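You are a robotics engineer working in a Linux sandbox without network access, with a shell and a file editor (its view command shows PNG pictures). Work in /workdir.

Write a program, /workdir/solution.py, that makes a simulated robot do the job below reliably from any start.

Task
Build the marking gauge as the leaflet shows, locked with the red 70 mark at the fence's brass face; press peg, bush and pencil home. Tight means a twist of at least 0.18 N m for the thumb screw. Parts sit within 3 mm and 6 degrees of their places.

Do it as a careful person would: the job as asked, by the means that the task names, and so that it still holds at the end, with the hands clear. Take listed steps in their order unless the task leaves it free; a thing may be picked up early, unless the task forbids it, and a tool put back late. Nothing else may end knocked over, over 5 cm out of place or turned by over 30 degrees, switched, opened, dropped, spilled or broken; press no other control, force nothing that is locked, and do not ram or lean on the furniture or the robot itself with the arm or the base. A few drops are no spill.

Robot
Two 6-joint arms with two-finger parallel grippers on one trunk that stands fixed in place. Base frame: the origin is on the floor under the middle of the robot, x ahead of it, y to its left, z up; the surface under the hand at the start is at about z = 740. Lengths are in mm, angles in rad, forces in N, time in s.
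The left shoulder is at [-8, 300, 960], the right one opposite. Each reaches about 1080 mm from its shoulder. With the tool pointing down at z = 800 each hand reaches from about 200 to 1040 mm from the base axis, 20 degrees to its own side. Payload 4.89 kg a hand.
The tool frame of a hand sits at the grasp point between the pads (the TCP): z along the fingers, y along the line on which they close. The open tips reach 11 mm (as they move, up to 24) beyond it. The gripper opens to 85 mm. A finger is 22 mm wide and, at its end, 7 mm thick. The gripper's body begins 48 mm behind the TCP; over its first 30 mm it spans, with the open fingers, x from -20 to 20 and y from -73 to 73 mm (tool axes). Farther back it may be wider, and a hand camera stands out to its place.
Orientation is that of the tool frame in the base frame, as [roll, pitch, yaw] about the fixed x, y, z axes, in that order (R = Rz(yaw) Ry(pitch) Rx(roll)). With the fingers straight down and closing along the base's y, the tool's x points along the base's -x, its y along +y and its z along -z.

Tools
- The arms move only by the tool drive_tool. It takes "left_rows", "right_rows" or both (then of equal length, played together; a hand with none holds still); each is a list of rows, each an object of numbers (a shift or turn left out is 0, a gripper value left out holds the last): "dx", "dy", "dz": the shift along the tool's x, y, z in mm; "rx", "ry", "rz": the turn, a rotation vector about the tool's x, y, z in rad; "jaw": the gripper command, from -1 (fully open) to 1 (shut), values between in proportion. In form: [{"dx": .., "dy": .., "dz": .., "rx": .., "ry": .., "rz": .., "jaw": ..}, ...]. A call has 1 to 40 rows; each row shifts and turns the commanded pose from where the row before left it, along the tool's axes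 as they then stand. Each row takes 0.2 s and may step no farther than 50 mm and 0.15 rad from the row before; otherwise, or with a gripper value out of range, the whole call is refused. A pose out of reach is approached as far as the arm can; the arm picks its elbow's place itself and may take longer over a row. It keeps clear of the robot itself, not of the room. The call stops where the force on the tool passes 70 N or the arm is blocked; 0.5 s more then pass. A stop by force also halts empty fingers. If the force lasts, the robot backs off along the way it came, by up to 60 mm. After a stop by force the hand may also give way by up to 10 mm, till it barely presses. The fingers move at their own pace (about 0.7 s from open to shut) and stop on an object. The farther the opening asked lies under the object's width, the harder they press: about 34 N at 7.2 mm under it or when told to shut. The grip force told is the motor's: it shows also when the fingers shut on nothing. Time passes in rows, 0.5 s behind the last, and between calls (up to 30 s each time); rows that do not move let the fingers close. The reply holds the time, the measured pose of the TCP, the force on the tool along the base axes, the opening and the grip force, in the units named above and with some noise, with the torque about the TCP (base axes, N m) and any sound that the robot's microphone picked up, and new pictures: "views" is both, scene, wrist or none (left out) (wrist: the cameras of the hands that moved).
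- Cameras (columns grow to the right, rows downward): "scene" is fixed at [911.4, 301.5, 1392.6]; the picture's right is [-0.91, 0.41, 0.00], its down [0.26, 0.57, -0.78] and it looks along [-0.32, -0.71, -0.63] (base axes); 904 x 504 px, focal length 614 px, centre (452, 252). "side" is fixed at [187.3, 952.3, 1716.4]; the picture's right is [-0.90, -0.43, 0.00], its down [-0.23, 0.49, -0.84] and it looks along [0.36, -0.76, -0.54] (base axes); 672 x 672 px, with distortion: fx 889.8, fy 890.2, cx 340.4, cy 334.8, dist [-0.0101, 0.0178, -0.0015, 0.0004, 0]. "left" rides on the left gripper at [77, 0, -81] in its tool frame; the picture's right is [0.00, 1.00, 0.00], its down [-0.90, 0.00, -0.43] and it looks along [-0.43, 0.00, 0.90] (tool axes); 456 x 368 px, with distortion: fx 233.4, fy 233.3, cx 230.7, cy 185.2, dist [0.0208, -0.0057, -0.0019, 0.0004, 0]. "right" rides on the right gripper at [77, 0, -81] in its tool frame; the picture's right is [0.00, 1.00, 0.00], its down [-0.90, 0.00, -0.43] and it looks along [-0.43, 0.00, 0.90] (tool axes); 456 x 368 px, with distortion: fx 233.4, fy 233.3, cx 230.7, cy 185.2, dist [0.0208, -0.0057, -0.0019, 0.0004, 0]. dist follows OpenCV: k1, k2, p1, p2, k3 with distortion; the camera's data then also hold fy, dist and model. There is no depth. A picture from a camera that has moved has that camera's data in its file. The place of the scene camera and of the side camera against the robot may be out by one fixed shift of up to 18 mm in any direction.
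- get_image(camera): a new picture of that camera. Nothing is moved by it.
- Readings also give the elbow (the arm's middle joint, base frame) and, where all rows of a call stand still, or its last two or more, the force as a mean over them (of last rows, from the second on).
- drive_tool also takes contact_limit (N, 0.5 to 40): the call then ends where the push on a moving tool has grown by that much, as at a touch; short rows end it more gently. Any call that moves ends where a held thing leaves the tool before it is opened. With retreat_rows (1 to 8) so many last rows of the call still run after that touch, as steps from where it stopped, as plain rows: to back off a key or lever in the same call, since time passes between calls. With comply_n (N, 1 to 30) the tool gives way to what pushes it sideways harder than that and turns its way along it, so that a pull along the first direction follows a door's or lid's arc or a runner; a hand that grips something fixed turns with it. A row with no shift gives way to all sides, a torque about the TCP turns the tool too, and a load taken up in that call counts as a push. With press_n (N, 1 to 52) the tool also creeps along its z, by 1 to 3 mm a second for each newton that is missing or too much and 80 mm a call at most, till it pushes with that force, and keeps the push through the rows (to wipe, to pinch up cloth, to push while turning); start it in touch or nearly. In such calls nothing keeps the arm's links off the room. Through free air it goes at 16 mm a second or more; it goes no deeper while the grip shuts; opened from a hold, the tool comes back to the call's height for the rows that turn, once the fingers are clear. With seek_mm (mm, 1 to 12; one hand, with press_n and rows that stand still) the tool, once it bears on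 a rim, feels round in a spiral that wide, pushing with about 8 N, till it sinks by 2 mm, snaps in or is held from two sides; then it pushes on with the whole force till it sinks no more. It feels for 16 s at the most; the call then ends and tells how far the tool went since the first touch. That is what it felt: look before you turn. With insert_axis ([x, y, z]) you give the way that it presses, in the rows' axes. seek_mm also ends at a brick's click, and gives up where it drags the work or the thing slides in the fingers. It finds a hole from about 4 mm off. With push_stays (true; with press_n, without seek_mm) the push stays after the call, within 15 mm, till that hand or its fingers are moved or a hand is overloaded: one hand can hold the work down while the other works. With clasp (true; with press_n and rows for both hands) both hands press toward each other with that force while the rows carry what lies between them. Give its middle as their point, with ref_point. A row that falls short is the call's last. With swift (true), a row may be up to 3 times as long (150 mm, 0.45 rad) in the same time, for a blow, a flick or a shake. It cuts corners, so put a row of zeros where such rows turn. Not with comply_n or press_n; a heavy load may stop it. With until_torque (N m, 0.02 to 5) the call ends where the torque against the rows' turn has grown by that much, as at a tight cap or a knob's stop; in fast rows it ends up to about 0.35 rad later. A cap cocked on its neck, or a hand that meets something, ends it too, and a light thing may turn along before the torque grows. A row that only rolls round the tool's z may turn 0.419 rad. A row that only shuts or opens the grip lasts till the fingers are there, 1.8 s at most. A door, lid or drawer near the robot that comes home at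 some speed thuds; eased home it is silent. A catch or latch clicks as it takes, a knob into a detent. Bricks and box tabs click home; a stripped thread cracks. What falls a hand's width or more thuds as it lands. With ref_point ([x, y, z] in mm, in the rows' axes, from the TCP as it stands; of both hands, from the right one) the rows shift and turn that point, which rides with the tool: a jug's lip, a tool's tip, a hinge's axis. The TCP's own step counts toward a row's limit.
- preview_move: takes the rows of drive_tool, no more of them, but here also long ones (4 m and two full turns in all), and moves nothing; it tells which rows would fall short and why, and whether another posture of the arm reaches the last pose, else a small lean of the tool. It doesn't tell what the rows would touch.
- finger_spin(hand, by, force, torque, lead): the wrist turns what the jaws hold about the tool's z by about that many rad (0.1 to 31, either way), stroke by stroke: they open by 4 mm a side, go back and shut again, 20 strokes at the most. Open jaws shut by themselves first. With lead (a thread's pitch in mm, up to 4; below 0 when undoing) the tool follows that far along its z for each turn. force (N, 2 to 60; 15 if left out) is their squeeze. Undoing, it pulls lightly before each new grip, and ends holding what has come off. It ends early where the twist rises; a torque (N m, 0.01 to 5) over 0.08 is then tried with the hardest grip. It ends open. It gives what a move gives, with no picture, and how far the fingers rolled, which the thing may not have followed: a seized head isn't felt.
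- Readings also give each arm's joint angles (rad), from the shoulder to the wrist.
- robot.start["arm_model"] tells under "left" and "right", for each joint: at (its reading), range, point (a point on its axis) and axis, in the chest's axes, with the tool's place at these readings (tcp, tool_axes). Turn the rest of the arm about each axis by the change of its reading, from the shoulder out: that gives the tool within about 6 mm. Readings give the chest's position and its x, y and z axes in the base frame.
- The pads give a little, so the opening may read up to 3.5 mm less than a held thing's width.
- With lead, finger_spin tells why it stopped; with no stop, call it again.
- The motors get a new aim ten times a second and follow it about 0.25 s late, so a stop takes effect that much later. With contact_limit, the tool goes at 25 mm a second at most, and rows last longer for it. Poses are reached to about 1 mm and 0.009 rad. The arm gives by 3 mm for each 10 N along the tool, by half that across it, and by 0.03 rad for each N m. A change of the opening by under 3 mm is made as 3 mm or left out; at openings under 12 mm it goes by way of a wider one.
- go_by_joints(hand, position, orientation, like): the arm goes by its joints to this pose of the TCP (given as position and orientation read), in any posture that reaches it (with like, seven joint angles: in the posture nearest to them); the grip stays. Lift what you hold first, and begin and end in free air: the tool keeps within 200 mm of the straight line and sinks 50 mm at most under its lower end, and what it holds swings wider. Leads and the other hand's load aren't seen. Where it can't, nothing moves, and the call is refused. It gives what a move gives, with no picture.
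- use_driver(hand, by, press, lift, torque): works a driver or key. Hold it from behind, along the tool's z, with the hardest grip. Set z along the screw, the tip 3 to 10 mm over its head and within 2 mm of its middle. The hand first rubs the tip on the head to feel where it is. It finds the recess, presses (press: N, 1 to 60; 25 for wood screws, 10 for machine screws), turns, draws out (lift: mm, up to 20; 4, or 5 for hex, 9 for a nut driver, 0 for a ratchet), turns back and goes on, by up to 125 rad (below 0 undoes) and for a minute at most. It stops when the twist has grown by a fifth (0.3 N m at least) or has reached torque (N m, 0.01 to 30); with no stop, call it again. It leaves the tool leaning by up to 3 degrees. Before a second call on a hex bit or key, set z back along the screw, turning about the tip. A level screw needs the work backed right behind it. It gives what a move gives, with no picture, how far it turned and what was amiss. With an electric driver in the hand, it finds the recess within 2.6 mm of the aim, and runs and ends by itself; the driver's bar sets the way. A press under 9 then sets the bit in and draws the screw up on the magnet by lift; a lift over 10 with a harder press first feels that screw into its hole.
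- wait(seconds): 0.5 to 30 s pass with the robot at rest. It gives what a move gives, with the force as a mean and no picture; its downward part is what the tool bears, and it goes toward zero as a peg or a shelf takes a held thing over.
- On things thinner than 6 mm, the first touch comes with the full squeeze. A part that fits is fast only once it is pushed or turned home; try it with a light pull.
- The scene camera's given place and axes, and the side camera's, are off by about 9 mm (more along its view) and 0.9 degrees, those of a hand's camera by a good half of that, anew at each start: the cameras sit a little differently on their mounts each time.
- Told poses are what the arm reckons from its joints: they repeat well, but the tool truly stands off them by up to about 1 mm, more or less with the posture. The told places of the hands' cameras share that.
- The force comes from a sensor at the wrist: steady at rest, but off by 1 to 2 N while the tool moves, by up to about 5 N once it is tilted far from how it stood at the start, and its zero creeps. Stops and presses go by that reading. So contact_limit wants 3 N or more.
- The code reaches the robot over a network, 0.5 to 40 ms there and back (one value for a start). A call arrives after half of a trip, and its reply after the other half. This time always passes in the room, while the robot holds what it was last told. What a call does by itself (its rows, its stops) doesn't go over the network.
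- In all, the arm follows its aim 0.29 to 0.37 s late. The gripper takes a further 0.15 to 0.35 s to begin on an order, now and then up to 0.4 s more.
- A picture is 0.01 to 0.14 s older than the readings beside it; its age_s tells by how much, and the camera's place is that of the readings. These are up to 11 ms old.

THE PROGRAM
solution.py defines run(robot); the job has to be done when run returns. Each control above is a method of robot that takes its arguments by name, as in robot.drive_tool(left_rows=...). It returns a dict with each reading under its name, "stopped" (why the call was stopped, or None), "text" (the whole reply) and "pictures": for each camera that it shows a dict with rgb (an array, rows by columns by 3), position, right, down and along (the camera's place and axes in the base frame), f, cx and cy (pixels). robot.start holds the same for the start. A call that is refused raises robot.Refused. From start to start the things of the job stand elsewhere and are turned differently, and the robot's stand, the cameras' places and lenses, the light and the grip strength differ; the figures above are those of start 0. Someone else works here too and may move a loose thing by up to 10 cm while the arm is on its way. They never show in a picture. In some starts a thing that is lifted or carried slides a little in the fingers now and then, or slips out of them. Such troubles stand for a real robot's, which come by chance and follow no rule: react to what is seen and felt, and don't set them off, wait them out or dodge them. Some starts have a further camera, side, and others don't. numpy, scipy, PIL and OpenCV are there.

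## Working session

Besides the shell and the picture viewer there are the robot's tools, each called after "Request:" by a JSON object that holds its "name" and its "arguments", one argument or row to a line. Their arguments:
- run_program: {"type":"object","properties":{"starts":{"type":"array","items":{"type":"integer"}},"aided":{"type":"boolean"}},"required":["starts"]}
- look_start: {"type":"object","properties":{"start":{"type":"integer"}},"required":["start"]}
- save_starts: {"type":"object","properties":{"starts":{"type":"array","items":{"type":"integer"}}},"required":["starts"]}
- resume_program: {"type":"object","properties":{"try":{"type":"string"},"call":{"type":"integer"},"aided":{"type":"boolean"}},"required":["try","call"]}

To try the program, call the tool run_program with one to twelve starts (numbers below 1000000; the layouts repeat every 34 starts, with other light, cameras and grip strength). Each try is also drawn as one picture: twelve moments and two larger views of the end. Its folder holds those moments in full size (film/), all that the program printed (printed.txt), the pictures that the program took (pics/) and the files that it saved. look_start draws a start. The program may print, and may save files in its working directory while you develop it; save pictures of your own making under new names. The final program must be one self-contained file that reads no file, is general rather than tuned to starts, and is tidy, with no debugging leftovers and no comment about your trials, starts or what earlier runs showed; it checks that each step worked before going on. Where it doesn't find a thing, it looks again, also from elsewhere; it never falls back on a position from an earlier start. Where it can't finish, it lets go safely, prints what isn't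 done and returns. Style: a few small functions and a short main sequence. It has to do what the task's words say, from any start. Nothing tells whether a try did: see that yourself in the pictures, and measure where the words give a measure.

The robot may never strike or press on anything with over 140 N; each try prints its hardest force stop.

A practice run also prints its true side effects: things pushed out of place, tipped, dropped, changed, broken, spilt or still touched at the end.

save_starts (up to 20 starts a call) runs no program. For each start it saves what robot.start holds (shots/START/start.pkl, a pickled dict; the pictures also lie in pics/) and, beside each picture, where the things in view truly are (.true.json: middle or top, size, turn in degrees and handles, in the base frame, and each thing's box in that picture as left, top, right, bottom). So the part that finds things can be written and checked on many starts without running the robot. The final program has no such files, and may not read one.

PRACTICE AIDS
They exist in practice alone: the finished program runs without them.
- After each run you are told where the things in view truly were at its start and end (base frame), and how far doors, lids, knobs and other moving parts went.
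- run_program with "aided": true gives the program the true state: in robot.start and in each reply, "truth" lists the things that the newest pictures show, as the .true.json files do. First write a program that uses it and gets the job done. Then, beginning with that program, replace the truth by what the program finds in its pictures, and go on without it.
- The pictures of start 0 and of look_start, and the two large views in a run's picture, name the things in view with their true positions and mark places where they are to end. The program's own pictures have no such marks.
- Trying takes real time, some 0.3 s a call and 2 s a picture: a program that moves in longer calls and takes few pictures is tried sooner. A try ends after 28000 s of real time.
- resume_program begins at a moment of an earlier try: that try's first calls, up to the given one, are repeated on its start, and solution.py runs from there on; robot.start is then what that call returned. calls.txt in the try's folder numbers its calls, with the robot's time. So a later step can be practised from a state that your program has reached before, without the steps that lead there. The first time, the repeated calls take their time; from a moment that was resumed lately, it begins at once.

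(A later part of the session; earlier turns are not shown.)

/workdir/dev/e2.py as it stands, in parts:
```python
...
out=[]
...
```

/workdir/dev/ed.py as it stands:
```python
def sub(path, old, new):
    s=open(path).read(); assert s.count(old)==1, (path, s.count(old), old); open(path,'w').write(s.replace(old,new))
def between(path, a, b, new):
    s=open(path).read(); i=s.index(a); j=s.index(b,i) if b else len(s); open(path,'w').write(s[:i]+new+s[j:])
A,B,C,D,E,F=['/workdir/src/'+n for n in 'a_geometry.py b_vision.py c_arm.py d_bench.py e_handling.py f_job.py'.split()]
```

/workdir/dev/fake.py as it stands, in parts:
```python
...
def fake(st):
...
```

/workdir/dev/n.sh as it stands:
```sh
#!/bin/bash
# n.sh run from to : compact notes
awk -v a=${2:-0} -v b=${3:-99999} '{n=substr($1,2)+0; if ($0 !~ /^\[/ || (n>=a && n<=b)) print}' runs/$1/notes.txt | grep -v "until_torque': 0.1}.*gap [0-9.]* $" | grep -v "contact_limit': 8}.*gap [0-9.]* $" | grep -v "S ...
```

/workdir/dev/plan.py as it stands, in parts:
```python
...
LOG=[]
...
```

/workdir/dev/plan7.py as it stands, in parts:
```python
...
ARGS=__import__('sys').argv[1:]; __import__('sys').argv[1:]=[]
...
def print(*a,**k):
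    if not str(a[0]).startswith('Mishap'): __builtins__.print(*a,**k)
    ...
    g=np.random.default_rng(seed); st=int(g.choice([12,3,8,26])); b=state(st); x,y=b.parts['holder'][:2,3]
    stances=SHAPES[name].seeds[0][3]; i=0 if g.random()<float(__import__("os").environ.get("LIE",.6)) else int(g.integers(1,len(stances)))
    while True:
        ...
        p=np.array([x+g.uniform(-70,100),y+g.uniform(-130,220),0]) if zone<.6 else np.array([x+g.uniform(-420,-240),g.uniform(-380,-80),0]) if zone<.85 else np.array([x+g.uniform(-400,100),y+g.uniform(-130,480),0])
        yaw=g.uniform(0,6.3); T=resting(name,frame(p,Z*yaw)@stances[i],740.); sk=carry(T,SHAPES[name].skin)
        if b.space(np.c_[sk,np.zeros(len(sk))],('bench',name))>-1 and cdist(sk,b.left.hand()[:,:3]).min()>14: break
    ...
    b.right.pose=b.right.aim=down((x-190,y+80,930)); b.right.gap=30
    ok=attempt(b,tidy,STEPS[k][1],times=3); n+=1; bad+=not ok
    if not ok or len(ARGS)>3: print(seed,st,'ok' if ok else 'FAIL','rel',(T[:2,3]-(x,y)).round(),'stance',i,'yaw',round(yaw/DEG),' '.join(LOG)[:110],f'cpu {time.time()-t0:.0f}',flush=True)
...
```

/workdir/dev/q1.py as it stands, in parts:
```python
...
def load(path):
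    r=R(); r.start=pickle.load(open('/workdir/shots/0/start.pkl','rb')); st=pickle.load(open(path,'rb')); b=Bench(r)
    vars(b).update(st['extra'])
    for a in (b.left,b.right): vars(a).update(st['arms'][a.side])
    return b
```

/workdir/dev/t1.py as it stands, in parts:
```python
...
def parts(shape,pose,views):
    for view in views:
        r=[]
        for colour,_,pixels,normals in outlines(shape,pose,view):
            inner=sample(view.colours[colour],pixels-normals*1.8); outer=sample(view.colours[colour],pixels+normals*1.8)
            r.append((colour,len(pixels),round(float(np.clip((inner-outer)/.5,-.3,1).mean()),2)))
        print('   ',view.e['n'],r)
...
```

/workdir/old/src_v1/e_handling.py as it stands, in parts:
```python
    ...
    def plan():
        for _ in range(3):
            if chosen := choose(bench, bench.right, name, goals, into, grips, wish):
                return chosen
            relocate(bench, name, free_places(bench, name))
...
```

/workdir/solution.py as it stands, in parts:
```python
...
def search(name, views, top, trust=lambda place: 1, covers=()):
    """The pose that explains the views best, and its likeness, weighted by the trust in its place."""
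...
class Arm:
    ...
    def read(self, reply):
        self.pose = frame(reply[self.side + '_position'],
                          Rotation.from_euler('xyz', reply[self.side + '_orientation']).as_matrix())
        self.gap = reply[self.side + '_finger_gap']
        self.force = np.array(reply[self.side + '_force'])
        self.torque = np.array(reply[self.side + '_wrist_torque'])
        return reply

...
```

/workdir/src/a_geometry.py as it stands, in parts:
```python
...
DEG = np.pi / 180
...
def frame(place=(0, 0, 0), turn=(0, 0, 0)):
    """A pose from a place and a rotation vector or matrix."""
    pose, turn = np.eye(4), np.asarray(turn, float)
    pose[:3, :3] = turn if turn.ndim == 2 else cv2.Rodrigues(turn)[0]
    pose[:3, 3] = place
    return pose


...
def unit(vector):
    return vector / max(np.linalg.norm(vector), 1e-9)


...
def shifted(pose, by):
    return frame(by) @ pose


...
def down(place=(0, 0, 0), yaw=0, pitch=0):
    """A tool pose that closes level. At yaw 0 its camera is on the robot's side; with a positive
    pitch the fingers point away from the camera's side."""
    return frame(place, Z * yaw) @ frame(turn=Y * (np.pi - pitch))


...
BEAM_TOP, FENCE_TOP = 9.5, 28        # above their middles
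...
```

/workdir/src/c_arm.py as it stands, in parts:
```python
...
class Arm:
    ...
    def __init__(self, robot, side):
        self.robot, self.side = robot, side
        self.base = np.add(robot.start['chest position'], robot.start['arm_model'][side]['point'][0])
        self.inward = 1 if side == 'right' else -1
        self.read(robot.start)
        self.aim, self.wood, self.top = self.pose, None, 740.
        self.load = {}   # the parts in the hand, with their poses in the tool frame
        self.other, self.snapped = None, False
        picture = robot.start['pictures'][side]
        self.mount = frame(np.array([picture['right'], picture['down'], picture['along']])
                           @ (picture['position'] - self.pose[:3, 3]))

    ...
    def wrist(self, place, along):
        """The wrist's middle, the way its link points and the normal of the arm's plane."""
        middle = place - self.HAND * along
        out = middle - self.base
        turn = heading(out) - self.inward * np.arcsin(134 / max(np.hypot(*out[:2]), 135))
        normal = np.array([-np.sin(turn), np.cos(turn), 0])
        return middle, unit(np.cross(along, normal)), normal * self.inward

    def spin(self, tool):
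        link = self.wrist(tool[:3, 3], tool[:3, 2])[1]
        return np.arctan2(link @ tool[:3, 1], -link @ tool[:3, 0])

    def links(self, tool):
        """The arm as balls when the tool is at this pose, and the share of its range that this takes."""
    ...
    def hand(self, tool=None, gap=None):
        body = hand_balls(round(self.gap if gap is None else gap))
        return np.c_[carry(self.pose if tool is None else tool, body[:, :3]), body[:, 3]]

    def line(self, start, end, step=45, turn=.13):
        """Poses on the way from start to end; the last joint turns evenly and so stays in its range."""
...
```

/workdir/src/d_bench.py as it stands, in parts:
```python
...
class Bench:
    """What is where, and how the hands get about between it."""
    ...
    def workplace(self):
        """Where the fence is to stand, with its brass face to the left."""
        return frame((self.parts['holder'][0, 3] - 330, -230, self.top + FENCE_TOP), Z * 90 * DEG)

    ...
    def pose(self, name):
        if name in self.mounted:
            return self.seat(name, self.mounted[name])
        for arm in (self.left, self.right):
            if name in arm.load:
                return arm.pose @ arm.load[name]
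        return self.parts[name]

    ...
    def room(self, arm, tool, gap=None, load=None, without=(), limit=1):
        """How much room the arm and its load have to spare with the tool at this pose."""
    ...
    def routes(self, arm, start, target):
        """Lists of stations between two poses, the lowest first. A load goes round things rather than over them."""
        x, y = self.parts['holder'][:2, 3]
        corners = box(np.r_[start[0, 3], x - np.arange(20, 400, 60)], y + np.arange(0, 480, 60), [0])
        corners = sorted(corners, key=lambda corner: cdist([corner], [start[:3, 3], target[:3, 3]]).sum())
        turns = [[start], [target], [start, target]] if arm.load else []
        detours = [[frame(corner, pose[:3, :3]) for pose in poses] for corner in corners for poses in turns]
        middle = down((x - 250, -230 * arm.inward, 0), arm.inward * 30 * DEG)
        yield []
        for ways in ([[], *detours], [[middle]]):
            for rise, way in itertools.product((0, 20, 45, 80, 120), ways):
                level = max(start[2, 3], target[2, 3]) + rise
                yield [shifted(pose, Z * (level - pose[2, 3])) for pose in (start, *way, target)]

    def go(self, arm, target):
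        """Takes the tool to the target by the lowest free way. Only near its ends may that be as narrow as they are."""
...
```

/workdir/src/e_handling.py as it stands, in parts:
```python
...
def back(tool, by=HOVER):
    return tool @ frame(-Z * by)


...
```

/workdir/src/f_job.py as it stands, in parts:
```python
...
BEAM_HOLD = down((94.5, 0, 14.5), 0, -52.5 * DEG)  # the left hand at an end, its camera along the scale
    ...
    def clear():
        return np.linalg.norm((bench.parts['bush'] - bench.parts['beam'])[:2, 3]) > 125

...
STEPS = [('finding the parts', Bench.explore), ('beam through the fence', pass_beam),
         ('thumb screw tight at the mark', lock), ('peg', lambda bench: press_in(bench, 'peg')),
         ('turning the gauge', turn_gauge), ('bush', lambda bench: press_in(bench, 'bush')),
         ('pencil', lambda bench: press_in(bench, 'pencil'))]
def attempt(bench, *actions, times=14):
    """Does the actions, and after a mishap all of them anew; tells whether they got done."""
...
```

```bash
cd /workdir && W=170 dev/n.sh 050_start144 0 9999 | grep -n -A14 "STEP thumb" | head -40; grep -n "left the tool\|heard" runs/050_start144/notes.txt | head; ls runs/050_start144/film; python3 - <<'EOF'
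import pickle
L=pickle.load(open('/workdir/runs/050_start144/log.pkl','rb'))
print(type(L),len(L)); print(str(L[0])[:300])
EOF
```

```text
42:[184] STEP thumb screw tight at the mark
43-[186] spot right fence [ 502.8 -230.5 768.1] yaw 89.9 tilt 0.1 0.86 moved [-0.9 -0.4 -0. ]
44-[186] take screw hold [-13.6 0. 15.8] width 26 along [ 3.3 -3.8 -8.7]
45-[189] spot right screw [ 772.6 -251.9 753. ] yaw -49.5 tilt 90 0.91 moved [ 0.3 -0.3 -0. ]
46-[197] gripped right 25.9 of 26 [-0.8 3.5 -0.2]
47-[199] right {} [547.7, -241.4, 860.1] F [-2.1, 3.5, -1.7] gap 0 stopped in row 27 (right hand): the held thing left the tool
48-[199] TROUBLE the screw has slipped out of the fingers
49-[200] right {} [547.6, -241.5, 860.1] F [-2, 3.8, -1.9] gap 14.1 heard: thud, thud, thud
50-[201] right {} [507.6, -223.6, 901.2] F [-1.4, 4.5, -1.7] gap 14.1 heard: thud
51-[209] found screw [681.8 51.7 753. ] yaw 112.8 tilt 90 [0.28, 0, 0.15, 0.27, 0.17]
52-[225] found screw [ 494.8 -232.2 797. ] yaw -156.3 tilt 180 [0.27, 0, 0.13, 0.38, 0.13]
53-[243] found screw [ 500.4 -232.7 797. ] yaw 85.6 tilt 180 [0.22, 0, 0.17, 0.29, 0.18]
54-[245] spot right fence [ 502.5 -230.7 768.1] yaw 89.8 tilt 0.1 0.86 moved [-0.2 -0.2 -0. ]
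55-[248] TROUBLE the screw is not found where it can be gripped
56-[256] found screw [ 455.2 -233.9 797. ] yaw -66.2 tilt 180 [0.29, 0, 0.15, 0.35, 0.18]
12:[68 t116]     drive_tool right {} [870.5, -533.0, 830.5] F [0.1, 1.3, 0.8] M [-0.14, 0.0, 0.0] gap 0.0 stopped in row 6 (right hand): the held thing left the tool; the commanded pose is now the measured one
33:[127 t220]     drive_tool left {} [503.2, -13.4, 783.4] F [-1.3, 0.9, 0.1] M [-0.04, -0.12, 0.14] gap 0.0 stopped in row 6 (left hand): the held thing left the tool; the commanded pose is now the measured one
58:[199 t332]     drive_tool right {} [547.7, -241.4, 860.1] F [-2.1, 3.5, -1.7] M [-0.37, -0.37, -0.28] gap 0.0 stopped in row 27 (right hand): the held thing left the tool; the commanded pose is now the measured one
60:[200 t333]     drive_tool right {} [547.6, -241.5, 860.1] F [-2.0, 3.8, -1.9] M [-0.41, -0.39, -0.32] gap 14.1 heard: thud, thud, thud
61:[201 t335]     drive_tool right {} [507.6, -223.6, 901.2] F [-1.4, 4.5, -1.7] M [-0.47, -0.29, -0.41] gap 14.1 heard: thud
00_0s.png
01_42s.png
02_79s.png
03_110s.png
04_162s.png
05_231s.png
06_325s.png
07_450s.png
08_617s.png
09_725s.png
10_879s.png
11_1016s.png
<class 'dict'> 2Traceback (most recent call last):
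  File "<stdin>", line 3, in <module>
KeyError: 0
```

View /workdir/runs/050_start144/film.png

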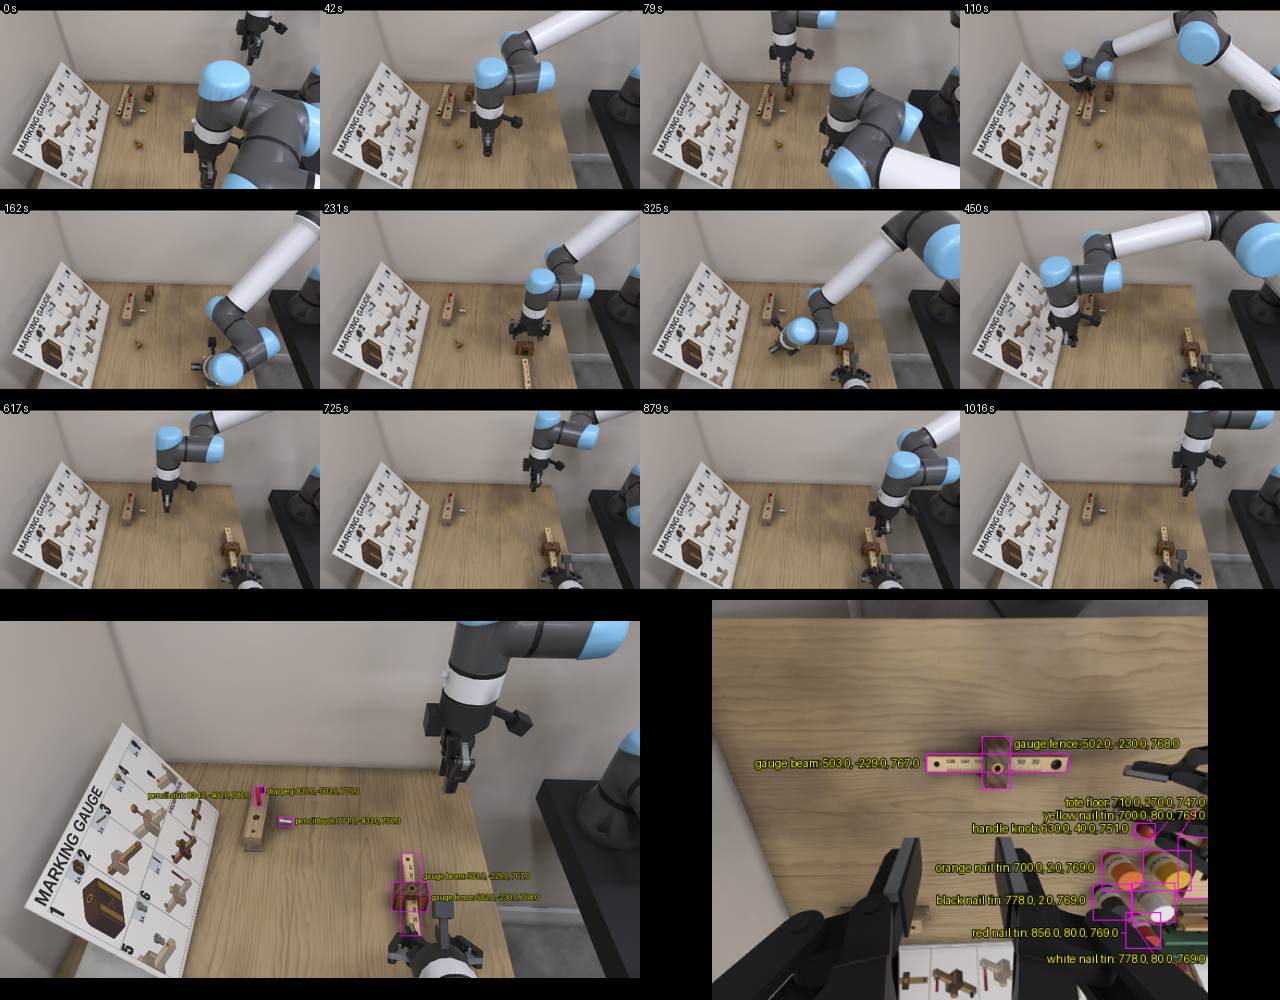

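```bash
cd /workdir && python3 - <<'EOF'
import glob,re,os,numpy as np
rows=[]
for f in sorted(glob.glob('runs/*/notes.txt')):
    r=f.split('/')[1]
    if int(r[:3])<25 or 'injected' in open(os.path.dirname(f)+'/solution.py').read(): continue
    L=open(f).read().splitlines()
    for i,l in enumerate(L):
        if 'left the tool' in l and 'drive_tool' in l:
            m=re.search(r't(\d+)\].*?\[([-\d.]+), ([-\d.]+), ([-\d.]+)\].*row (\d+)',l)
            nm=next((re.search(r'the (\w+) has slipped',k).group(1) for k in L[i:i+3] if 'has slipped' in k),None)
            if not m or nm not in('screw','bush','peg','pencil'): continue
            tg=next((int(re.search(r't(\d+)\]',k).group(1)) for k in L[i::-1] if 'gripped' in k),0)
            p=np.array([float(m.group(j)) for j in (2,3,4)]); q=None
            for k in L[i:i+40]:
                if 'found '+nm in k:
                    mm=re.search(r'found \w+ \[\s*([-\d.]+)\s+([-\d.]+)\s+([-\d.]+)\s*\].*\[(.*)\]',k)
                    if mm and max(map(float,mm.group(4).split(',')))>.55: q=np.array([float(mm.group(j)) for j in (1,2,3)]); break
                if 'take' in k: break
            rows.append((nm,p[2]-740,int(m.group(1))-tg,None if q is None else (q-p)[:2].round().astype(int).tolist(),None if q is None else round(np.hypot(*(q-p)[:2]))))
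for nm in ('screw','bush','peg','pencil'):
    print(nm,'; '.join(f'h{r[1]:.0f} t{r[2]} d{r[4]}' for r in sorted(rows,key=lambda r:r[1]) if r[0]==nm))
EOF
```

```text
screw h52 t7 d9; h61 t3 d41; h119 t7 d133; h120 t7 dNone; h120 t3 d107; h121 t10 d105; h126 t2 d28; h150 t5 d98
bush h43 t1 d25; h44 t1 d16; h45 t3 d9; h45 t3 d27; h45 t4 d41; h45 t1 d18; h46 t4 d3; h46 t2 d18; h46 t1 d16; h50 t2 d5; h50 t2 d20; h59 t3 d34; h63 t3 d26; h64 t4 d43; h65 t4 d35; h66 t4 d30; h66 t6 d34; h66 t3 d49; h75 t4 d48; h78 t4 d35; h81 t5 d39; h81 t6 d55; h82 t6 d55; h88 t20 d28; h99 t5 d53; h100 t3 d19
peg h83 t4 d65; h84 t4 d75; h90 t5 d70; h101 t6 d66; h102 t5 d39; h102 t5 d63; h103 t4 d30; h103 t5 d10; h105 t4 d41; h107 t3 d36
pencil h138 t3 d8; h141 t3 d5; h142 t3 d1; h142 t3 d9; h152 t6 d121; h152 t4 d87
```

```bash
cd /workdir && W=150 dev/n.sh 050_start0 0 9999 | sed -n '/STEP bush/,/STEP pencil/p' | grep -v "gripped r" | cut -c1-150 | head -60
```

```text
[374] STEP bush
[376] spot right beam [ 446.5 -231.8 767.1] yaw -90.6 tilt 0.2 0.76 moved [-1.2 -0.1 -0. ]
[376] take bush hold [-12.2 -0. 24.1] width 21 along [ 2.5 5.6 -7.9]
[379] spot right bush [ 806. -122.5 749.5] yaw 66.3 tilt 80.4 0.73 moved [-0. 0.1 -0. ]
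[395] over hole [ 446.2 -318.1 798.9] yaw 129.9 tilt 0.3 beam [ 446.5 -231.8 767.1] yaw -90.6 tilt 0.2
[398] right {cl: 9} [436.9, -308.2, 818.3] F [1, 0.5, 0.6] gap 20.7 stopped in row 8 (right hand): TOUCH
[398] peck failed (0, 0) 0.82
[399] right {'press_n': 8, 'seek_mm': 4, 'insert_axis': [0.68, -0, 0.73]} [433.7, -308.4, 813.8] F [1.2, 3.8, 6.5] gap 20.4 the right tool went since 
[399] peck failed (0, 0) 5.32
[407] right {cl: 9} [435.9, -306.2, 815] F [0.5, 1.5, 0.5] gap 20.4 stopped in row 10 (right hand): TOUCH
[407] peck failed (1.9, 0) 4.12
[408] right {'press_n': 8, 'seek_mm': 4, 'insert_axis': [0.68, 0.01, 0.73]} [434.2, -305.1, 807.5] F [0.9, 0.1, 1.4] gap 20.4 the right tool went sinc
[417] right {cl: 4} [446.1, -317.4, 821.8] F [0.1, 0.8, -0.2] gap 0 stopped in row 10 (right hand): TOUCH
[417] touch 10.29
[420] TROUBLE the bush is cocked in its hole
[422] spot right beam [ 446.6 -232.1 767.1] yaw -90.8 tilt 0.2 0.49 moved [ 0.1 -0.3 -0. ]
[422] take bush hold [-0. -0. 21.9] width 21 along [ -0. -0. -10.]
[425] spot right bush [ 440.7 -313.9 783.2] yaw 150.1 tilt 0.2 0.67 moved [-5. 2.9 -0. ]
[437] over hole [ 445.5 -317. 800.3] yaw -0.8 tilt 0.3 beam [ 446.5 -231.8 767.1] yaw -90.6 tilt 0.2
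[443] right {cl: 9} [445.2, -316.6, 807.9] F [-3.4, -0.2, 19.4] gap 19.9 
[449] right {cl: 4} [446.4, -316.8, 805.7] F [-0.1, 0.5, 0.5] gap 0 
[449] touch -5.80
[452] TROUBLE the bush is not in its hole
[460] found bush [ 457. -148. 786.6] yaw 172.2 tilt 80.4 [0.63, 0, 0.34, 0.72, 0.24]
[462] spot right beam [ 446.4 -231.7 767.1] yaw -90.6 tilt 0.2 0.8 moved [-0. 0.1 -0. ]
[465] TROUBLE the bush is not found where it can be gripped
[471] found bush [ 371. -290.9 749.5] yaw 77.2 tilt 80.4 [0.64, 0, 0, 0.55, 0.29]
[487] found bush [ 370. -290.2 749.5] yaw 71.6 tilt 80.4 [0.6, 0, 0.23, 0.55, 0.27]
[501] found bush [ 369.4 -289.2 749.5] yaw 74.2 tilt 80.4 [0.61, 0, 0.21, 0.55, 0.34]
[503] spot right beam [ 396.7 -232. 767.1] yaw -90.5 tilt 0.2 0.77 moved [ 0.3 -0.3 -0. ]
[503] take bush hold [-20.4 -5.3 2.9] width 29 along [-0.9 1.6 -9.8]
[506] spot right bush [ 368.8 -286.5 749.5] yaw 76.7 tilt 80.4 0.42 moved [-0.4 2.7 -0. ]
[506] TROUBLE the bush is not where it was
[515] found bush [ 371.2 -289.3 749.5] yaw 66.9 tilt 80.4 [0.48, 0, 0.26, 0, 0.17]
[531] found bush [ 372.5 -290. 749.5] yaw -116.8 tilt 80.4 [0.53, 0, 0.23, 0, 0.16]
[545] found bush [ 372.5 -290. 749.5] yaw -116.8 tilt 80.4 [0.53, 0, 0.23, 0, 0.16]
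[547] spot right beam [ 396.6 -232. 767.1] yaw -90.6 tilt 0.2 0.77 moved [-0.1 -0. -0. ]
[550] TROUBLE the bush is not found where it can be gripped
[559] found bush [ 369.5 -288.9 749.5] yaw 75.6 tilt 80.4 [0.69, 0, 0.19, 0, 0.18]
[575] found bush [ 369.5 -288.9 749.5] yaw 75.6 tilt 80.4 [0.69, 0, 0, 0, 0.18]
[577] spot right beam [ 446.4 -232.3 767.1] yaw -90.8 tilt 0.2 0.77 moved [-0.2 -0.3 -0. ]
[577] take bush hold [-15.9 0. 6.1] width 21 along [-0.3 -1.3 -9.9]
[580] spot right bush [ 369.4 -287.9 749.5] yaw 77.6 tilt 80.4 0.57 moved [-0. 1. -0.]
[594] right {cl: 4} [623.1, -302, 766.1] F [0, 0.7, 1.3] gap 20.4 stopped in row 11 (right hand): TOUCH
[596] take bush hold [-13.8 0. 22.4] width 21 along [ 3.5 3.5 -8.7]
[599] spot right bush [ 626.8 -297.6 749.5] yaw 43.4 tilt 80.4 0.6 moved [-0.8 0.1 -0. ]
[609] right {} [509, -308.5, 815.3] F [1.1, 0.9, -0.6] gap 0 stopped in row 12 (right hand): the held thing left the tool
[609] TROUBLE the bush has slipped out of the fingers
[619] found bush [ 535.3 -348.4 754.2] yaw 129.5 tilt 180 [0.94, 0, 0.41, 0.62, 0.28]
[621] spot right beam [ 446.5 -232.1 767.1] yaw -90.8 tilt 0.2 0.77 moved [ 0. 0.2 -0. ]
[621] take bush hold [ 4.8 17.8 -20.6] width 15 along [-7.9 -0.2 -6.1]
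[624] spot right bush [ 534.5 -347.9 754.2] yaw 88.2 tilt 180 0.83 moved [-0.8 0.5 -0. ]
[630] right {cl: 4} [641.9, -283.3, 765.7] F [-0.4, 0.4, 3.8] gap 14.8 stopped in row 11 (right hand): TOUCH
[632] take bush hold [ 3.6 13.4 22.4] width 21 along [ 3.5 3.5 -8.7]
[635] spot right bush [ 626.3 -297.3 749.5] yaw 40.2 tilt 80.4 0.64 moved [-1.4 0.4 -0. ]
[645] over hole [ 445.3 -317.1 798.6] yaw 90.4 tilt 0.3 beam [ 446.5 -232.1 767.1] yaw -90.8 tilt 0.2
[647] right {cl: 9} [438.7, -305.2, 816.9] F [0.7, 0.6, 0.8] gap 20.4 stopped in row 7 (right hand): TOUCH
[647] peck failed (0, 0) -0.30
[648] right {'press_n': 8, 'seek_mm': 4, 'insert_axis': [0.77, -0, 0.64]} [438.2, -302.1, 799.7] F [1.1, 0, 2.6] gap 20.4 the right tool went since th
[655] right {cl: 4} [446.3, -317.1, 810] F [-0.4, 0.9, 1] gap 0 stopped in row 16 (right hand): TOUCH
```

```bash
cd /workdir && export OMP_NUM_THREADS=1 && cp -r src old/src_v8a && cat > dev/plan8.py <<'EOF'
__name__='x'
DX=int(__import__('sys').argv[1])
exec(open('/workdir/dev/plan.py').read())
Bench.workplace=lambda self: frame((self.parts['holder'][0, 3] - DX, -230, self.top + FENCE_TOP), Z * 90 * DEG)
Bench.recover=lambda s,n:s.lost.discard(n)
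tot=0; out=[]
for st in range(34):
    b=fake(st); b.robot.Refused=Trouble; LOG.clear()
    b.right.pose=b.right.aim=down((b.parts['holder'][0,3]-100,-380,1000))
    ok=all(attempt(b,tidy,step,times=3) for _,step in STEPS[1:])
    n=sum('TROUBLE' not in l for l in LOG); tot+=n; out.append(n)
    if not ok or any('TROUBLE' in l for l in LOG): print(st,ok,' '.join(LOG)[:200])
print(DX,tot,out)
EOF
(timeout 570 python3 dev/plan8.py 330 > /tmp/c1.txt 2>&1 & timeout 570 python3 dev/plan8.py 290 > /tmp/c2.txt 2>&1; wait); cat /tmp/c1.txt /tmp/c2.txt
```

```text
330 293 [8, 8, 9, 9, 8, 9, 8, 9, 9, 8, 8, 8, 9, 9, 9, 10, 8, 9, 9, 8, 9, 9, 9, 9, 8, 8, 8, 8, 9, 9, 8, 8, 10, 9]
290 301 [8, 8, 9, 9, 9, 9, 9, 9, 10, 9, 8, 8, 9, 9, 9, 10, 8, 9, 9, 8, 9, 10, 10, 9, 8, 8, 8, 8, 9, 9, 9, 9, 10, 9]
```

```bash
cd /workdir && export OMP_NUM_THREADS=1 && python3 - <<'EOF'
__name__='x'
exec(open('/workdir/dev/plan.py').read())
for st in (12,1,5,21):
    b=fake(st); x,y=b.parts['holder'][:2,3]
    tins=[(x+dx,y+dy,21,58) for dx in (-135,-57,21) for dy in (505,583)]+[(x-205,y+543,14,22)]
    for DX in (330,290,240,230):
        res=[]
        for by,gap in ((140,36),(140,22),(15,22),(0,36)):
            beam=frame((x-DX,-230+by,749.5 if by==140 else 767),Z*90*DEG); tool=beam@BEAM_HOLD
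            r=99
            for bk in (0,25,60):
                B=np.vstack([b.left.hand(back(tool,bk),gap),b.left.links(back(tool,bk))[0]])
                for cx,cy,rad,h in tins:
                    d=np.hypot(np.maximum(np.hypot(B[:,0]-cx,B[:,1]-cy)-rad,0),np.maximum(B[:,2]-740-h,0))-B[:,3]; r=min(r,d.min())
            res.append((round(r),round(b.left.links(tool)[1],2)))
        print(st,x,y,DX,res)
EOF
grep -n "330\|workplace()" src/*.py
```

```text
12 785.0 -553.0 330 [(73, np.float64(0.86)), (78, np.float64(0.86)), (80, np.float64(0.79)), (87, np.float64(0.78))]
12 785.0 -553.0 290 [(40, np.float64(0.86)), (44, np.float64(0.86)), (59, np.float64(0.8)), (62, np.float64(0.79))]
12 785.0 -553.0 240 [(-6, np.float64(0.87)), (-3, np.float64(0.87)), (25, np.float64(0.81)), (29, np.float64(0.8))]
12 785.0 -553.0 230 [(-6, np.float64(0.87)), (-6, np.float64(0.87)), (17, np.float64(0.82)), (22, np.float64(0.81))]
1 735.0 -553.0 330 [(73, np.float64(0.86)), (78, np.float64(0.86)), (80, np.float64(0.79)), (87, np.float64(0.8))]
1 735.0 -553.0 290 [(40, np.float64(0.86)), (44, np.float64(0.86)), (59, np.float64(0.78)), (62, np.float64(0.78))]
1 735.0 -553.0 240 [(-6, np.float64(0.86)), (-3, np.float64(0.86)), (25, np.float64(0.8)), (29, np.float64(0.79))]
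1 735.0 -553.0 230 [(-6, np.float64(0.87)), (-6, np.float64(0.87)), (17, np.float64(0.8)), (22, np.float64(0.79))]
5 735.0 -453.0 330 [(60, np.float64(0.86)), (61, np.float64(0.86)), (99, np.float64(0.79)), (99, np.float64(0.8))]
5 735.0 -453.0 290 [(34, np.float64(0.86)), (34, np.float64(0.86)), (99, np.float64(0.78)), (99, np.float64(0.78))]
5 735.0 -453.0 240 [(10, np.float64(0.86)), (10, np.float64(0.86)), (72, np.float64(0.8)), (78, np.float64(0.79))]
5 735.0 -453.0 230 [(6, np.float64(0.87)), (6, np.float64(0.87)), (65, np.float64(0.8)), (70, np.float64(0.79))]
21 885.0 -453.0 330 [(60, np.float64(0.87)), (61, np.float64(0.87)), (99, np.float64(0.82)), (99, np.float64(0.81))]
21 885.0 -453.0 290 [(34, np.float64(0.87)), (34, np.float64(0.87)), (99, np.float64(0.82)), (99, np.float64(0.82))]
21 885.0 -453.0 240 [(10, np.float64(0.87)), (10, np.float64(0.87)), (72, np.float64(0.83)), (78, np.float64(0.82))]
21 885.0 -453.0 230 [(6, np.float64(0.87)), (6, np.float64(0.87)), (65, np.float64(0.83)), (70, np.float64(0.83))]
src/d_bench.py:24:        return frame((self.parts['holder'][0, 3] - 330, -230, self.top + FENCE_TOP), Z * 90 * DEG)
src/d_bench.py:119:        for x, y in ((640, -330), (720, -400), (720, -240), (560, -400)):
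src/e_handling.py:182:    if (name in bench.lost or abs(apart) < 120) and abs((shifted(gauge, by) - bench.workplace())[0, 3]) < 115:
src/f_job.py:16:    work = bench.workplace()
```

```bash
cd /workdir && export OMP_NUM_THREADS=1 && python3 - <<'EOF'
exec(open('dev/ed.py').read())
sub(D,"[0, 3] - 330, -230","[0, 3] - 290, -230")
sub(E,"bench.workplace())[0, 3]) < 115:","bench.workplace())[0, 3]) < 65:")
s=open('dev/plan7.py').read()
s=s.replace("        yaw=g.uniform(0,6.3); T=","        if __import__('os').environ.get('NEAR'): p=np.array([x-290+g.uniform(-60,60),g.uniform(-350,-90),0])\n        yaw=g.uniform(0,6.3); T=")
s=s.replace("int(g.integers(1,len(stances)))","int(g.integers(min(1,len(stances)-1),len(stances)))")
open('dev/plan7.py','w').write(s)
EOF
(NEAR=1 timeout 570 sh -c "python3 dev/plan7.py bush 200 230; python3 dev/plan7.py pencil 200 220" > /tmp/c1.txt 2>&1 & NEAR=1 timeout 570 sh -c "python3 dev/plan7.py screw 200 230; python3 dev/plan7.py peg 200 220" > /tmp/c2.txt 2>&1; wait); cat /tmp/c1.txt /tmp/c2.txt
```

```text
202 12 FAIL rel [-296.  444.] stance 0 yaw 238 TROUBLE the bush is not found where it can be gripped TROUBLE the bush is not found where it can be gripped TR cpu 64
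224 26 FAIL rel [-274.  220.] stance 0 yaw 335 bush(23,21) TROUBLE no free way for the right arm TROUBLE no free way for the right arm TROUBLE no free way fo cpu 0
225 26 FAIL rel [-241.  257.] stance 0 yaw 264 bush(23,21) TROUBLE no free way for the right arm TROUBLE no free way for the right arm TROUBLE no free way fo cpu 0
bush failed 3 of 30
207 12 FAIL rel [-292.  422.] stance 0 yaw 103 TROUBLE the pencil is not found where it can be gripped TROUBLE the pencil is not found where it can be grippe cpu 62
209 8 FAIL rel [-261.  350.] stance 0 yaw 256 TROUBLE the pencil is not found where it can be gripped pencil(30,10) TROUBLE no free way for the right arm TR cpu 21
202 12 FAIL rel [-296.  444.] stance 0 yaw 238 TROUBLE the screw is not found where it can be gripped TROUBLE the screw is not found where it can be gripped  cpu 64
222 3 FAIL rel [-340.  297.] stance 2 yaw 192 screw(60,26) TROUBLE no free way for the right arm screw(60,26) TROUBLE no free way for the right arm screw(60 cpu 14
screw failed 2 of 30
202 12 FAIL rel [-296.  444.] stance 0 yaw 238 TROUBLE the peg is not found where it can be gripped TROUBLE the peg is not found where it can be gripped TROU cpu 72
```

```bash
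cd /workdir && export OMP_NUM_THREADS=1 && python3 - <<'EOF'
exec(open('dev/ed.py').read())
sub(E,"and abs((shifted(gauge, by) - bench.workplace())[0, 3]) < 65:","and -115 < (shifted(gauge, by) - bench.workplace())[0, 3] < 65:")
s=open('dev/plan7.py').read()
s=s.replace("n=bad=0\n","""_g=Bench.go
def go(self,arm,target):
    try: return _g(self,arm,target)
    except Trouble:
        if len(ARGS)>3:
            st=arm.aim
            print('  GO',list(arm.load),st[:3,3],st[:3,2]*10,'->',target[:3,3],target[:3,2]*10,'spin',round(arm.spin(st),2),round(arm.spin(target),2),'rooms',[round(self.room(arm,p,limit=1.1),1) for p in (st,target)],'strain',[round(arm.links(p)[1],2) for p in (st,target)])
            print('    up',[round(self.room(arm,shifted(st,Z*u),limit=1.1)) for u in range(0,130,15)],[round(self.room(arm,shifted(target,Z*u),limit=1.1)) for u in range(0,130,15)])
        raise
Bench.go=go
n=bad=0
""")
open('dev/plan7.py','w').write(s)
EOF
(NEAR=1 timeout 570 sh -c "python3 dev/plan7.py bush x 224 225" > /tmp/c1.txt 2>&1 & NEAR=1 timeout 570 sh -c "python3 dev/plan7.py screw x 222 222; python3 dev/plan7.py pencil x 209 209" > /tmp/c2.txt 2>&1; wait); cat /tmp/c1.txt /tmp/c2.txt | uniq | cut -c1-250
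```

```text
  GO [] [ 440.2 -283.4  841.5] [ 7.3 -4.2 -5.3] -> [ 495.  -315.   836.8] [  0.   0. -10.] spin 0.64 -1.2 rooms [np.float64(44.3), np.float64(23.6)] strain [np.float64(0.99), np.float64(0.62)]
    up [44, 55, 63, 70, 73, 76, 81, 88, 96] [24, 39, 54, 69, 82, 93, 105, 117, 128]
  GO [] [ 440.2 -283.4  841.5] [ 7.3 -4.2 -5.3] -> [ 495.  -315.   836.8] [  0.   0. -10.] spin 0.64 -1.2 rooms [np.float64(44.3), np.float64(23.6)] strain [np.float64(0.99), np.float64(0.62)]
    up [44, 55, 63, 70, 73, 76, 81, 88, 96] [24, 39, 54, 69, 82, 93, 105, 117, 128]
  GO [] [ 440.2 -283.4  841.5] [ 7.3 -4.2 -5.3] -> [ 495.  -315.   836.8] [  0.   0. -10.] spin 0.64 -1.2 rooms [np.float64(44.3), np.float64(23.6)] strain [np.float64(0.99), np.float64(0.62)]
    up [44, 55, 63, 70, 73, 76, 81, 88, 96] [24, 39, 54, 69, 82, 93, 105, 117, 128]
224 26 FAIL rel [-274.  220.] stance 0 yaw 335 bush(23,21) TROUBLE no free way for the right arm TROUBLE no free way for the right arm TROUBLE no free way fo cpu 0
  GO [] [ 440.2 -283.4  841.5] [ 7.3 -4.2 -5.3] -> [ 495.  -315.   836.8] [  0.   0. -10.] spin 0.64 -1.2 rooms [np.float64(44.3), np.float64(23.6)] strain [np.float64(0.99), np.float64(0.62)]
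    up [44, 55, 63, 70, 73, 76, 81, 88, 96] [24, 39, 54, 69, 82, 93, 105, 117, 128]
  GO [] [ 440.2 -283.4  841.5] [ 7.3 -4.2 -5.3] -> [ 495.  -315.   836.8] [  0.   0. -10.] spin 0.64 -1.2 rooms [np.float64(44.3), np.float64(23.6)] strain [np.float64(0.99), np.float64(0.62)]
    up [44, 55, 63, 70, 73, 76, 81, 88, 96] [24, 39, 54, 69, 82, 93, 105, 117, 128]
  GO [] [ 440.2 -283.4  841.5] [ 7.3 -4.2 -5.3] -> [ 495.  -315.   836.8] [  0.   0. -10.] spin 0.64 -1.2 rooms [np.float64(44.3), np.float64(23.6)] strain [np.float64(0.99), np.float64(0.62)]
    up [44, 55, 63, 70, 73, 76, 81, 88, 96] [24, 39, 54, 69, 82, 93, 105, 117, 128]
225 26 FAIL rel [-241.  257.] stance 0 yaw 264 bush(23,21) TROUBLE no free way for the right arm TROUBLE no free way for the right arm TROUBLE no free way fo cpu 0
bush failed 2 of 2
  GO [] [ 445.  -230.   899.7] [  0.   0. -10.] -> [ 331.9 -185.3  793.3] [ 8.2 -2.7 -5. ] spin 0.14 -2.24 rooms [np.float64(28.1), np.float64(32.1)] strain [np.float64(0.6), np.float64(0.99)]
    up [28, 34, 42, 46, 52, 59, 68, 78, 88] [32, 39, 41, 42, 45, -99, -99, -99, -99]
  GO [] [ 445.  -230.   899.7] [  0.   0. -10.] -> [ 331.9 -185.3  793.3] [ 8.2 -2.7 -5. ] spin 0.14 -2.24 rooms [np.float64(28.1), np.float64(32.1)] strain [np.float64(0.6), np.float64(0.99)]
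    up [28, 34, 42, 46, 52, 59, 68, 78, 88] [32, 39, 41, 42, 45, -99, -99, -99, -99]
  GO [] [ 445.  -230.   899.7] [  0.   0. -10.] -> [ 331.9 -185.3  793.3] [ 8.2 -2.7 -5. ] spin 0.14 -2.24 rooms [np.float64(28.1), np.float64(32.1)] strain [np.float64(0.6), np.float64(0.99)]
    up [28, 34, 42, 46, 52, 59, 68, 78, 88] [32, 39, 41, 42, 45, -99, -99, -99, -99]
222 3 FAIL rel [-340.  297.] stance 2 yaw 192 screw(60,26) TROUBLE no free way for the right arm screw(60,26) TROUBLE no free way for the right arm screw(60 cpu 15
  GO [] [ 445.  -230.   899.7] [  0.   0. -10.] -> [ 331.9 -185.3  793.3] [ 8.2 -2.7 -5. ] spin 0.14 -2.24 rooms [np.float64(28.1), np.float64(32.1)] strain [np.float64(0.6), np.float64(0.99)]
    up [28, 34, 42, 46, 52, 59, 68, 78, 88] [32, 39, 41, 42, 45, -99, -99, -99, -99]
  GO [] [ 445.  -230.   899.7] [  0.   0. -10.] -> [ 331.9 -185.3  793.3] [ 8.2 -2.7 -5. ] spin 0.14 -2.24 rooms [np.float64(28.1), np.float64(32.1)] strain [np.float64(0.6), np.float64(0.99)]
    up [28, 34, 42, 46, 52, 59, 68, 78, 88] [32, 39, 41, 42, 45, -99, -99, -99, -99]
  GO [] [ 445.  -230.   899.7] [  0.   0. -10.] -> [ 331.9 -185.3  793.3] [ 8.2 -2.7 -5. ] spin 0.14 -2.24 rooms [np.float64(28.1), np.float64(32.1)] strain [np.float64(0.6), np.float64(0.99)]
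    up [28, 34, 42, 46, 52, 59, 68, 78, 88] [32, 39, 41, 42, 45, -99, -99, -99, -99]
222 3 FAIL rel [-340.  297.] stance 2 yaw 192 screw(60,26) TROUBLE no free way for the right arm screw(60,26) TROUBLE no free way for the right arm screw(60 cpu 15
screw failed 2 of 2
  GO [] [ 430.7 -277.9  844.8] [ 7.5 -4.3 -5. ] -> [ 495.  -315.   879.3] [  0.   0. -10.] spin 0.66 -1.2 rooms [np.float64(44.1), np.float64(23.6)] strain [np.float64(0.99), np.float64(0.59)]
    up [44, 49, 57, 65, 75, 79, 84, 91, 98] [24, 39, 54, 69, 84, 99, 114, 128, 128]
  GO [] [ 430.7 -277.9  844.8] [ 7.5 -4.3 -5. ] -> [ 495.  -315.   879.3] [  0.   0. -10.] spin 0.66 -1.2 rooms [np.float64(44.1), np.float64(23.6)] strain [np.float64(0.99), np.float64(0.59)]
    up [44, 49, 57, 65, 75, 79, 84, 91, 98] [24, 39, 54, 69, 84, 99, 114, 128, 128]
209 8 FAIL rel [-261.  350.] stance 0 yaw 256 TROUBLE the pencil is not found where it can be gripped pencil(30,10) TROUBLE no free way for the right arm TR cpu 21
  GO [] [ 430.7 -277.9  844.8] [ 7.5 -4.3 -5. ] -> [ 495.  -315.   879.3] [  0.   0. -10.] spin 0.66 -1.2 rooms [np.float64(44.1), np.float64(23.6)] strain [np.float64(0.99), np.float64(0.59)]
    up [44, 49, 57, 65, 75, 79, 84, 91, 98] [24, 39, 54, 69, 84, 99, 114, 128, 128]
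  GO [] [ 430.7 -277.9  844.8] [ 7.5 -4.3 -5. ] -> [ 495.  -315.   879.3] [  0.   0. -10.] spin 0.66 -1.2 rooms [np.float64(44.1), np.float64(23.6)] strain [np.float64(0.99), np.float64(0.59)]
    up [44, 49, 57, 65, 75, 79, 84, 91, 98] [24, 39, 54, 69, 84, 99, 114, 128, 128]
209 8 FAIL rel [-261.  350.] stance 0 yaw 256 TROUBLE the pencil is not found where it can be gripped pencil(30,10) TROUBLE no free way for the right arm TR cpu 21
pencil failed 2 of 2
```

```bash
cd /workdir && export OMP_NUM_THREADS=1 && grep -n "def go" -A18 src/d_bench.py && python3 - <<'EOF'
__name__='x'
exec(open('/workdir/dev/plan.py').read())
b=fake(26); arm=b.right
def tool(p,al,spin):
    al=unit(np.array(al,float)); link=arm.wrist(np.array(p),al)[1]
    return frame(p,np.array([-link,np.cross(link,al),al]).T)@frame(turn=Z*spin)
s=tool([440.2,-283.4,841.5],[7.3,-4.2,-5.3],.64); t=tool([495,-315,836.8],[0,0,-1],-1.2)
def parts(T):
    middle,link,normal=arm.wrist(T[:3,3],T[:3,2]); end,sh=middle-100*link,arm.base+134*normal; span=np.linalg.norm(end-sh)
    return round(span),round(abs(T[:3,2]@normal),2)
print([parts(p) for p in [s]+arm.line(s,t,15)])
print([parts(shifted(s,Z*u)) for u in range(0,130,20)], [parts(shifted(s,X*u)) for u in range(0,130,20)])
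for r in b.routes(arm,s,t): print(len(r),round(max(arm.links(p)[1] for a,c in zip([s,*r],[*r,t]) for p in arm.line(a,c,15)),3),end='; ')
EOF
```

```text
82:    def go(self, arm, target):
83-        """Takes the tool to the target by the lowest free way. Only near its ends may that be as narrow as they are."""
84-        def free(pose):
85-            near = [room - slack + np.linalg.norm((pose - end)[:2, 3]) / 10 for end, room in ends]
86-            return self.room(arm, pose, limit=limit) > min(wish, *near)
87-
88-        start = arm.aim
89-        limit = max(1, arm.links(start)[1], arm.links(target)[1]) + .005
90-        ends = [(end, self.room(arm, end, limit=limit)) for end in (start, target)]
91-        for wish, slack in ((5 if arm.load else 12, 1), (3, 3)):
92-            for route in self.routes(arm, start, target):
93-                if all(free(pose) for a, b in zip([start, *route], [*route, target]) for pose in arm.line(a, b, 15)):
94-                    return arm.move(*route, target, step=22 if arm.load else 45)
95-        raise Trouble(f'no free way for the {arm.side} arm')
96-
97-    def park(self, arm):
98-        self.go(arm, down(self.LEFT_REST if arm is self.left else (self.parts['holder'][0, 3] - 100, -380, 1000)))
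99-
100-    def explore(self):
[(218, np.float64(0.69)), (214, np.float64(0.65)), (212, np.float64(0.6)), (212, np.float64(0.56)), (214, np.float64(0.52)), (217, np.float64(0.47)), (221, np.float64(0.43)), (227, np.float64(0.38)), (234, np.float64(0.34)), (242, np.float64(0.3)), (251, np.float64(0.26)), (261, np.float64(0.22)), (272, np.float64(0.18)), (283, np.float64(0.15)), (295, np.float64(0.11)), (308, np.float64(0.08)), (321, np.float64(0.05)), (334, np.float64(0.03)), (348, np.float64(0.0))]
[(218, np.float64(0.69)), (213, np.float64(0.69)), (211, np.float64(0.69)), (210, np.float64(0.69)), (211, np.float64(0.69)), (214, np.float64(0.69)), (219, np.float64(0.69))] [(218, np.float64(0.69)), (233, np.float64(0.67)), (249, np.float64(0.66)), (266, np.float64(0.65)), (283, np.float64(0.64)), (300, np.float64(0.63)), (317, np.float64(0.62))]
0 1.012; 2 1.013; 2 1.021; 2 1.025; 2 1.024; 2 1.024; 3 0.988; 3 1.008; 3 1.022; 3 1.024; 3 1.024; 
```

```bash
cd /workdir && export OMP_NUM_THREADS=1 && python3 - <<'EOF'
import pickle
s=pickle.load(open('shots/0/start.pkl','rb')); print(s['arm_model']['right']['range'], s['arm_model']['right']['at'])
exec(open('dev/ed.py').read())
sub(D,"""            return self.room(arm, pose, limit=limit) > min(wish, *near)
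""","""            return self.room(arm, pose, limit=limit + excess) > min(wish, *near)
""")
sub(D,"arm.links(target)[1]) + .005\n","arm.links(target)[1])\n")
sub(D,"for wish, slack in ((5 if arm.load else 12, 1), (3, 3)):","for wish, slack, excess in ((5 if arm.load else 12, 1, .005), (3, 3, .04)):")
EOF
sed -i 's/ok=attempt(b,tidy,STEPS\[k\]\[1\],times=3)/ok=attempt(b,tidy,STEPS[k][1],times=5)/' dev/plan7.py
(NEAR=1 timeout 570 sh -c "python3 dev/plan7.py bush x 224 225;python3 dev/plan7.py bush 230 290" > /tmp/c1.txt 2>&1 & NEAR=1 timeout 570 sh -c "python3 dev/plan7.py screw x 222 222; python3 dev/plan7.py pencil x 209 209; python3 dev/plan7.py screw 230 280" > /tmp/c2.txt 2>&1; wait); cat /tmp/c1.txt /tmp/c2.txt | awk '!s[$0]++' | cut -c1-200
```

```text
[[-2.96706, 2.96706], [-1.65806, 1.95477], [0.0, 0.0], [0.03491, 2.86234], [-1.15192, 4.76475], [-2.96706, 2.96706], [-3.05433, 3.05433]] [-0.2351, -0.34959, 0.0, 2.09631, 1.74673, 1.57429, -0.23544]
224 26 ok rel [-274.  220.] stance 0 yaw 335 bush(23,21) cpu 0
225 26 ok rel [-241.  257.] stance 0 yaw 264 bush(23,21) cpu 0
bush failed 0 of 2
241 3 FAIL rel [-319.  410.] stance 0 yaw 129 TROUBLE the bush is not found where it can be gripped TROUBLE the bush is not found where it can be gripped TR cpu 114
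254 3 FAIL rel [-293.  385.] stance 0 yaw 272 TROUBLE the bush is not found where it can be gripped TROUBLE the bush is not found where it can be gripped TR cpu 114
  GO [] [ 445.  -230.   899.7] [  0.   0. -10.] -> [ 331.9 -185.3  793.3] [ 8.2 -2.7 -5. ] spin 0.14 -2.24 rooms [np.float64(28.1), np.float64(32.1)] strain [np.float64(0.6), np.float64(0.99)]
    up [28, 34, 42, 46, 52, 59, 68, 78, 88] [32, 39, 41, 42, 45, -99, -99, -99, -99]
222 3 FAIL rel [-340.  297.] stance 2 yaw 192 screw(60,26) TROUBLE no free way for the right arm screw(60,26) TROUBLE no free way for the right arm screw(60 cpu 29
222 3 FAIL rel [-340.  297.] stance 2 yaw 192 screw(60,26) TROUBLE no free way for the right arm screw(60,26) TROUBLE no free way for the right arm screw(60 cpu 30
screw failed 2 of 2
209 8 ok rel [-261.  350.] stance 0 yaw 256 TROUBLE the pencil is not found where it can be gripped pencil(30,10) cpu 22
pencil failed 0 of 2
241 3 FAIL rel [-319.  410.] stance 0 yaw 129 TROUBLE the screw is not found where it can be gripped TROUBLE the screw is not found where it can be gripped  cpu 105
246 8 FAIL rel [-324.  372.] stance 0 yaw 350 TROUBLE the screw is not found where it can be gripped screw(30,40) TROUBLE no free way for the right arm TROU cpu 39
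```

```bash
cd /workdir && export OMP_NUM_THREADS=1 && python3 - <<'EOF'
exec(open('dev/ed.py').read())
sub(D,"""                yield [shifted(pose, Z * (level - pose[2, 3])) for pose in (start, *way, target)]
""","""                yield [shifted(pose, Z * (level - pose[2, 3])) for pose in (start, *way, target)]
        yield from ([shifted(end, Z * rise)] for rise in (30, 60) for end in (start, target))
""")
EOF
(NEAR=1 timeout 570 sh -c "python3 dev/plan7.py screw x 222 222" > /tmp/c1.txt 2>&1 & NEAR=1 timeout 570 sh -c "python3 dev/plan7.py screw x 246 246" > /tmp/c2.txt 2>&1; wait); cat /tmp/c1.txt /tmp/c2.txt | awk '!s[$0]++' | cut -c1-260
```

```text
  GO [] [ 445.  -230.   899.7] [  0.   0. -10.] -> [ 331.9 -185.3  793.3] [ 8.2 -2.7 -5. ] spin 0.14 -2.24 rooms [np.float64(28.1), np.float64(32.1)] strain [np.float64(0.6), np.float64(0.99)]
    up [28, 34, 42, 46, 52, 59, 68, 78, 88] [32, 39, 41, 42, 45, -99, -99, -99, -99]
222 3 FAIL rel [-340.  297.] stance 2 yaw 192 screw(60,26) TROUBLE no free way for the right arm screw(60,26) TROUBLE no free way for the right arm screw(60 cpu 32
222 3 FAIL rel [-340.  297.] stance 2 yaw 192 screw(60,26) TROUBLE no free way for the right arm screw(60,26) TROUBLE no free way for the right arm screw(60 cpu 30
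screw failed 2 of 2
  GO ['screw'] [ 501.4 -137.   783.5] [ 0.9  4.9 -8.7] -> [ 674.4 -310.7  783.5] [-3.5  3.5 -8.7] spin 1.86 0.56 rooms [np.float64(3.4), np.float64(16.5)] strain [np.float64(0.65), np.float64(0.74)]
    up [3, 6, 1, -2, -1, 3, 12, 15, 18] [16, 32, 42, 51, 56, 56, 56, 56, 56]
246 8 FAIL rel [-324.  372.] stance 0 yaw 350 TROUBLE the screw is not found where it can be gripped screw(30,40) TROUBLE no free way for the right arm TROU cpu 33
```

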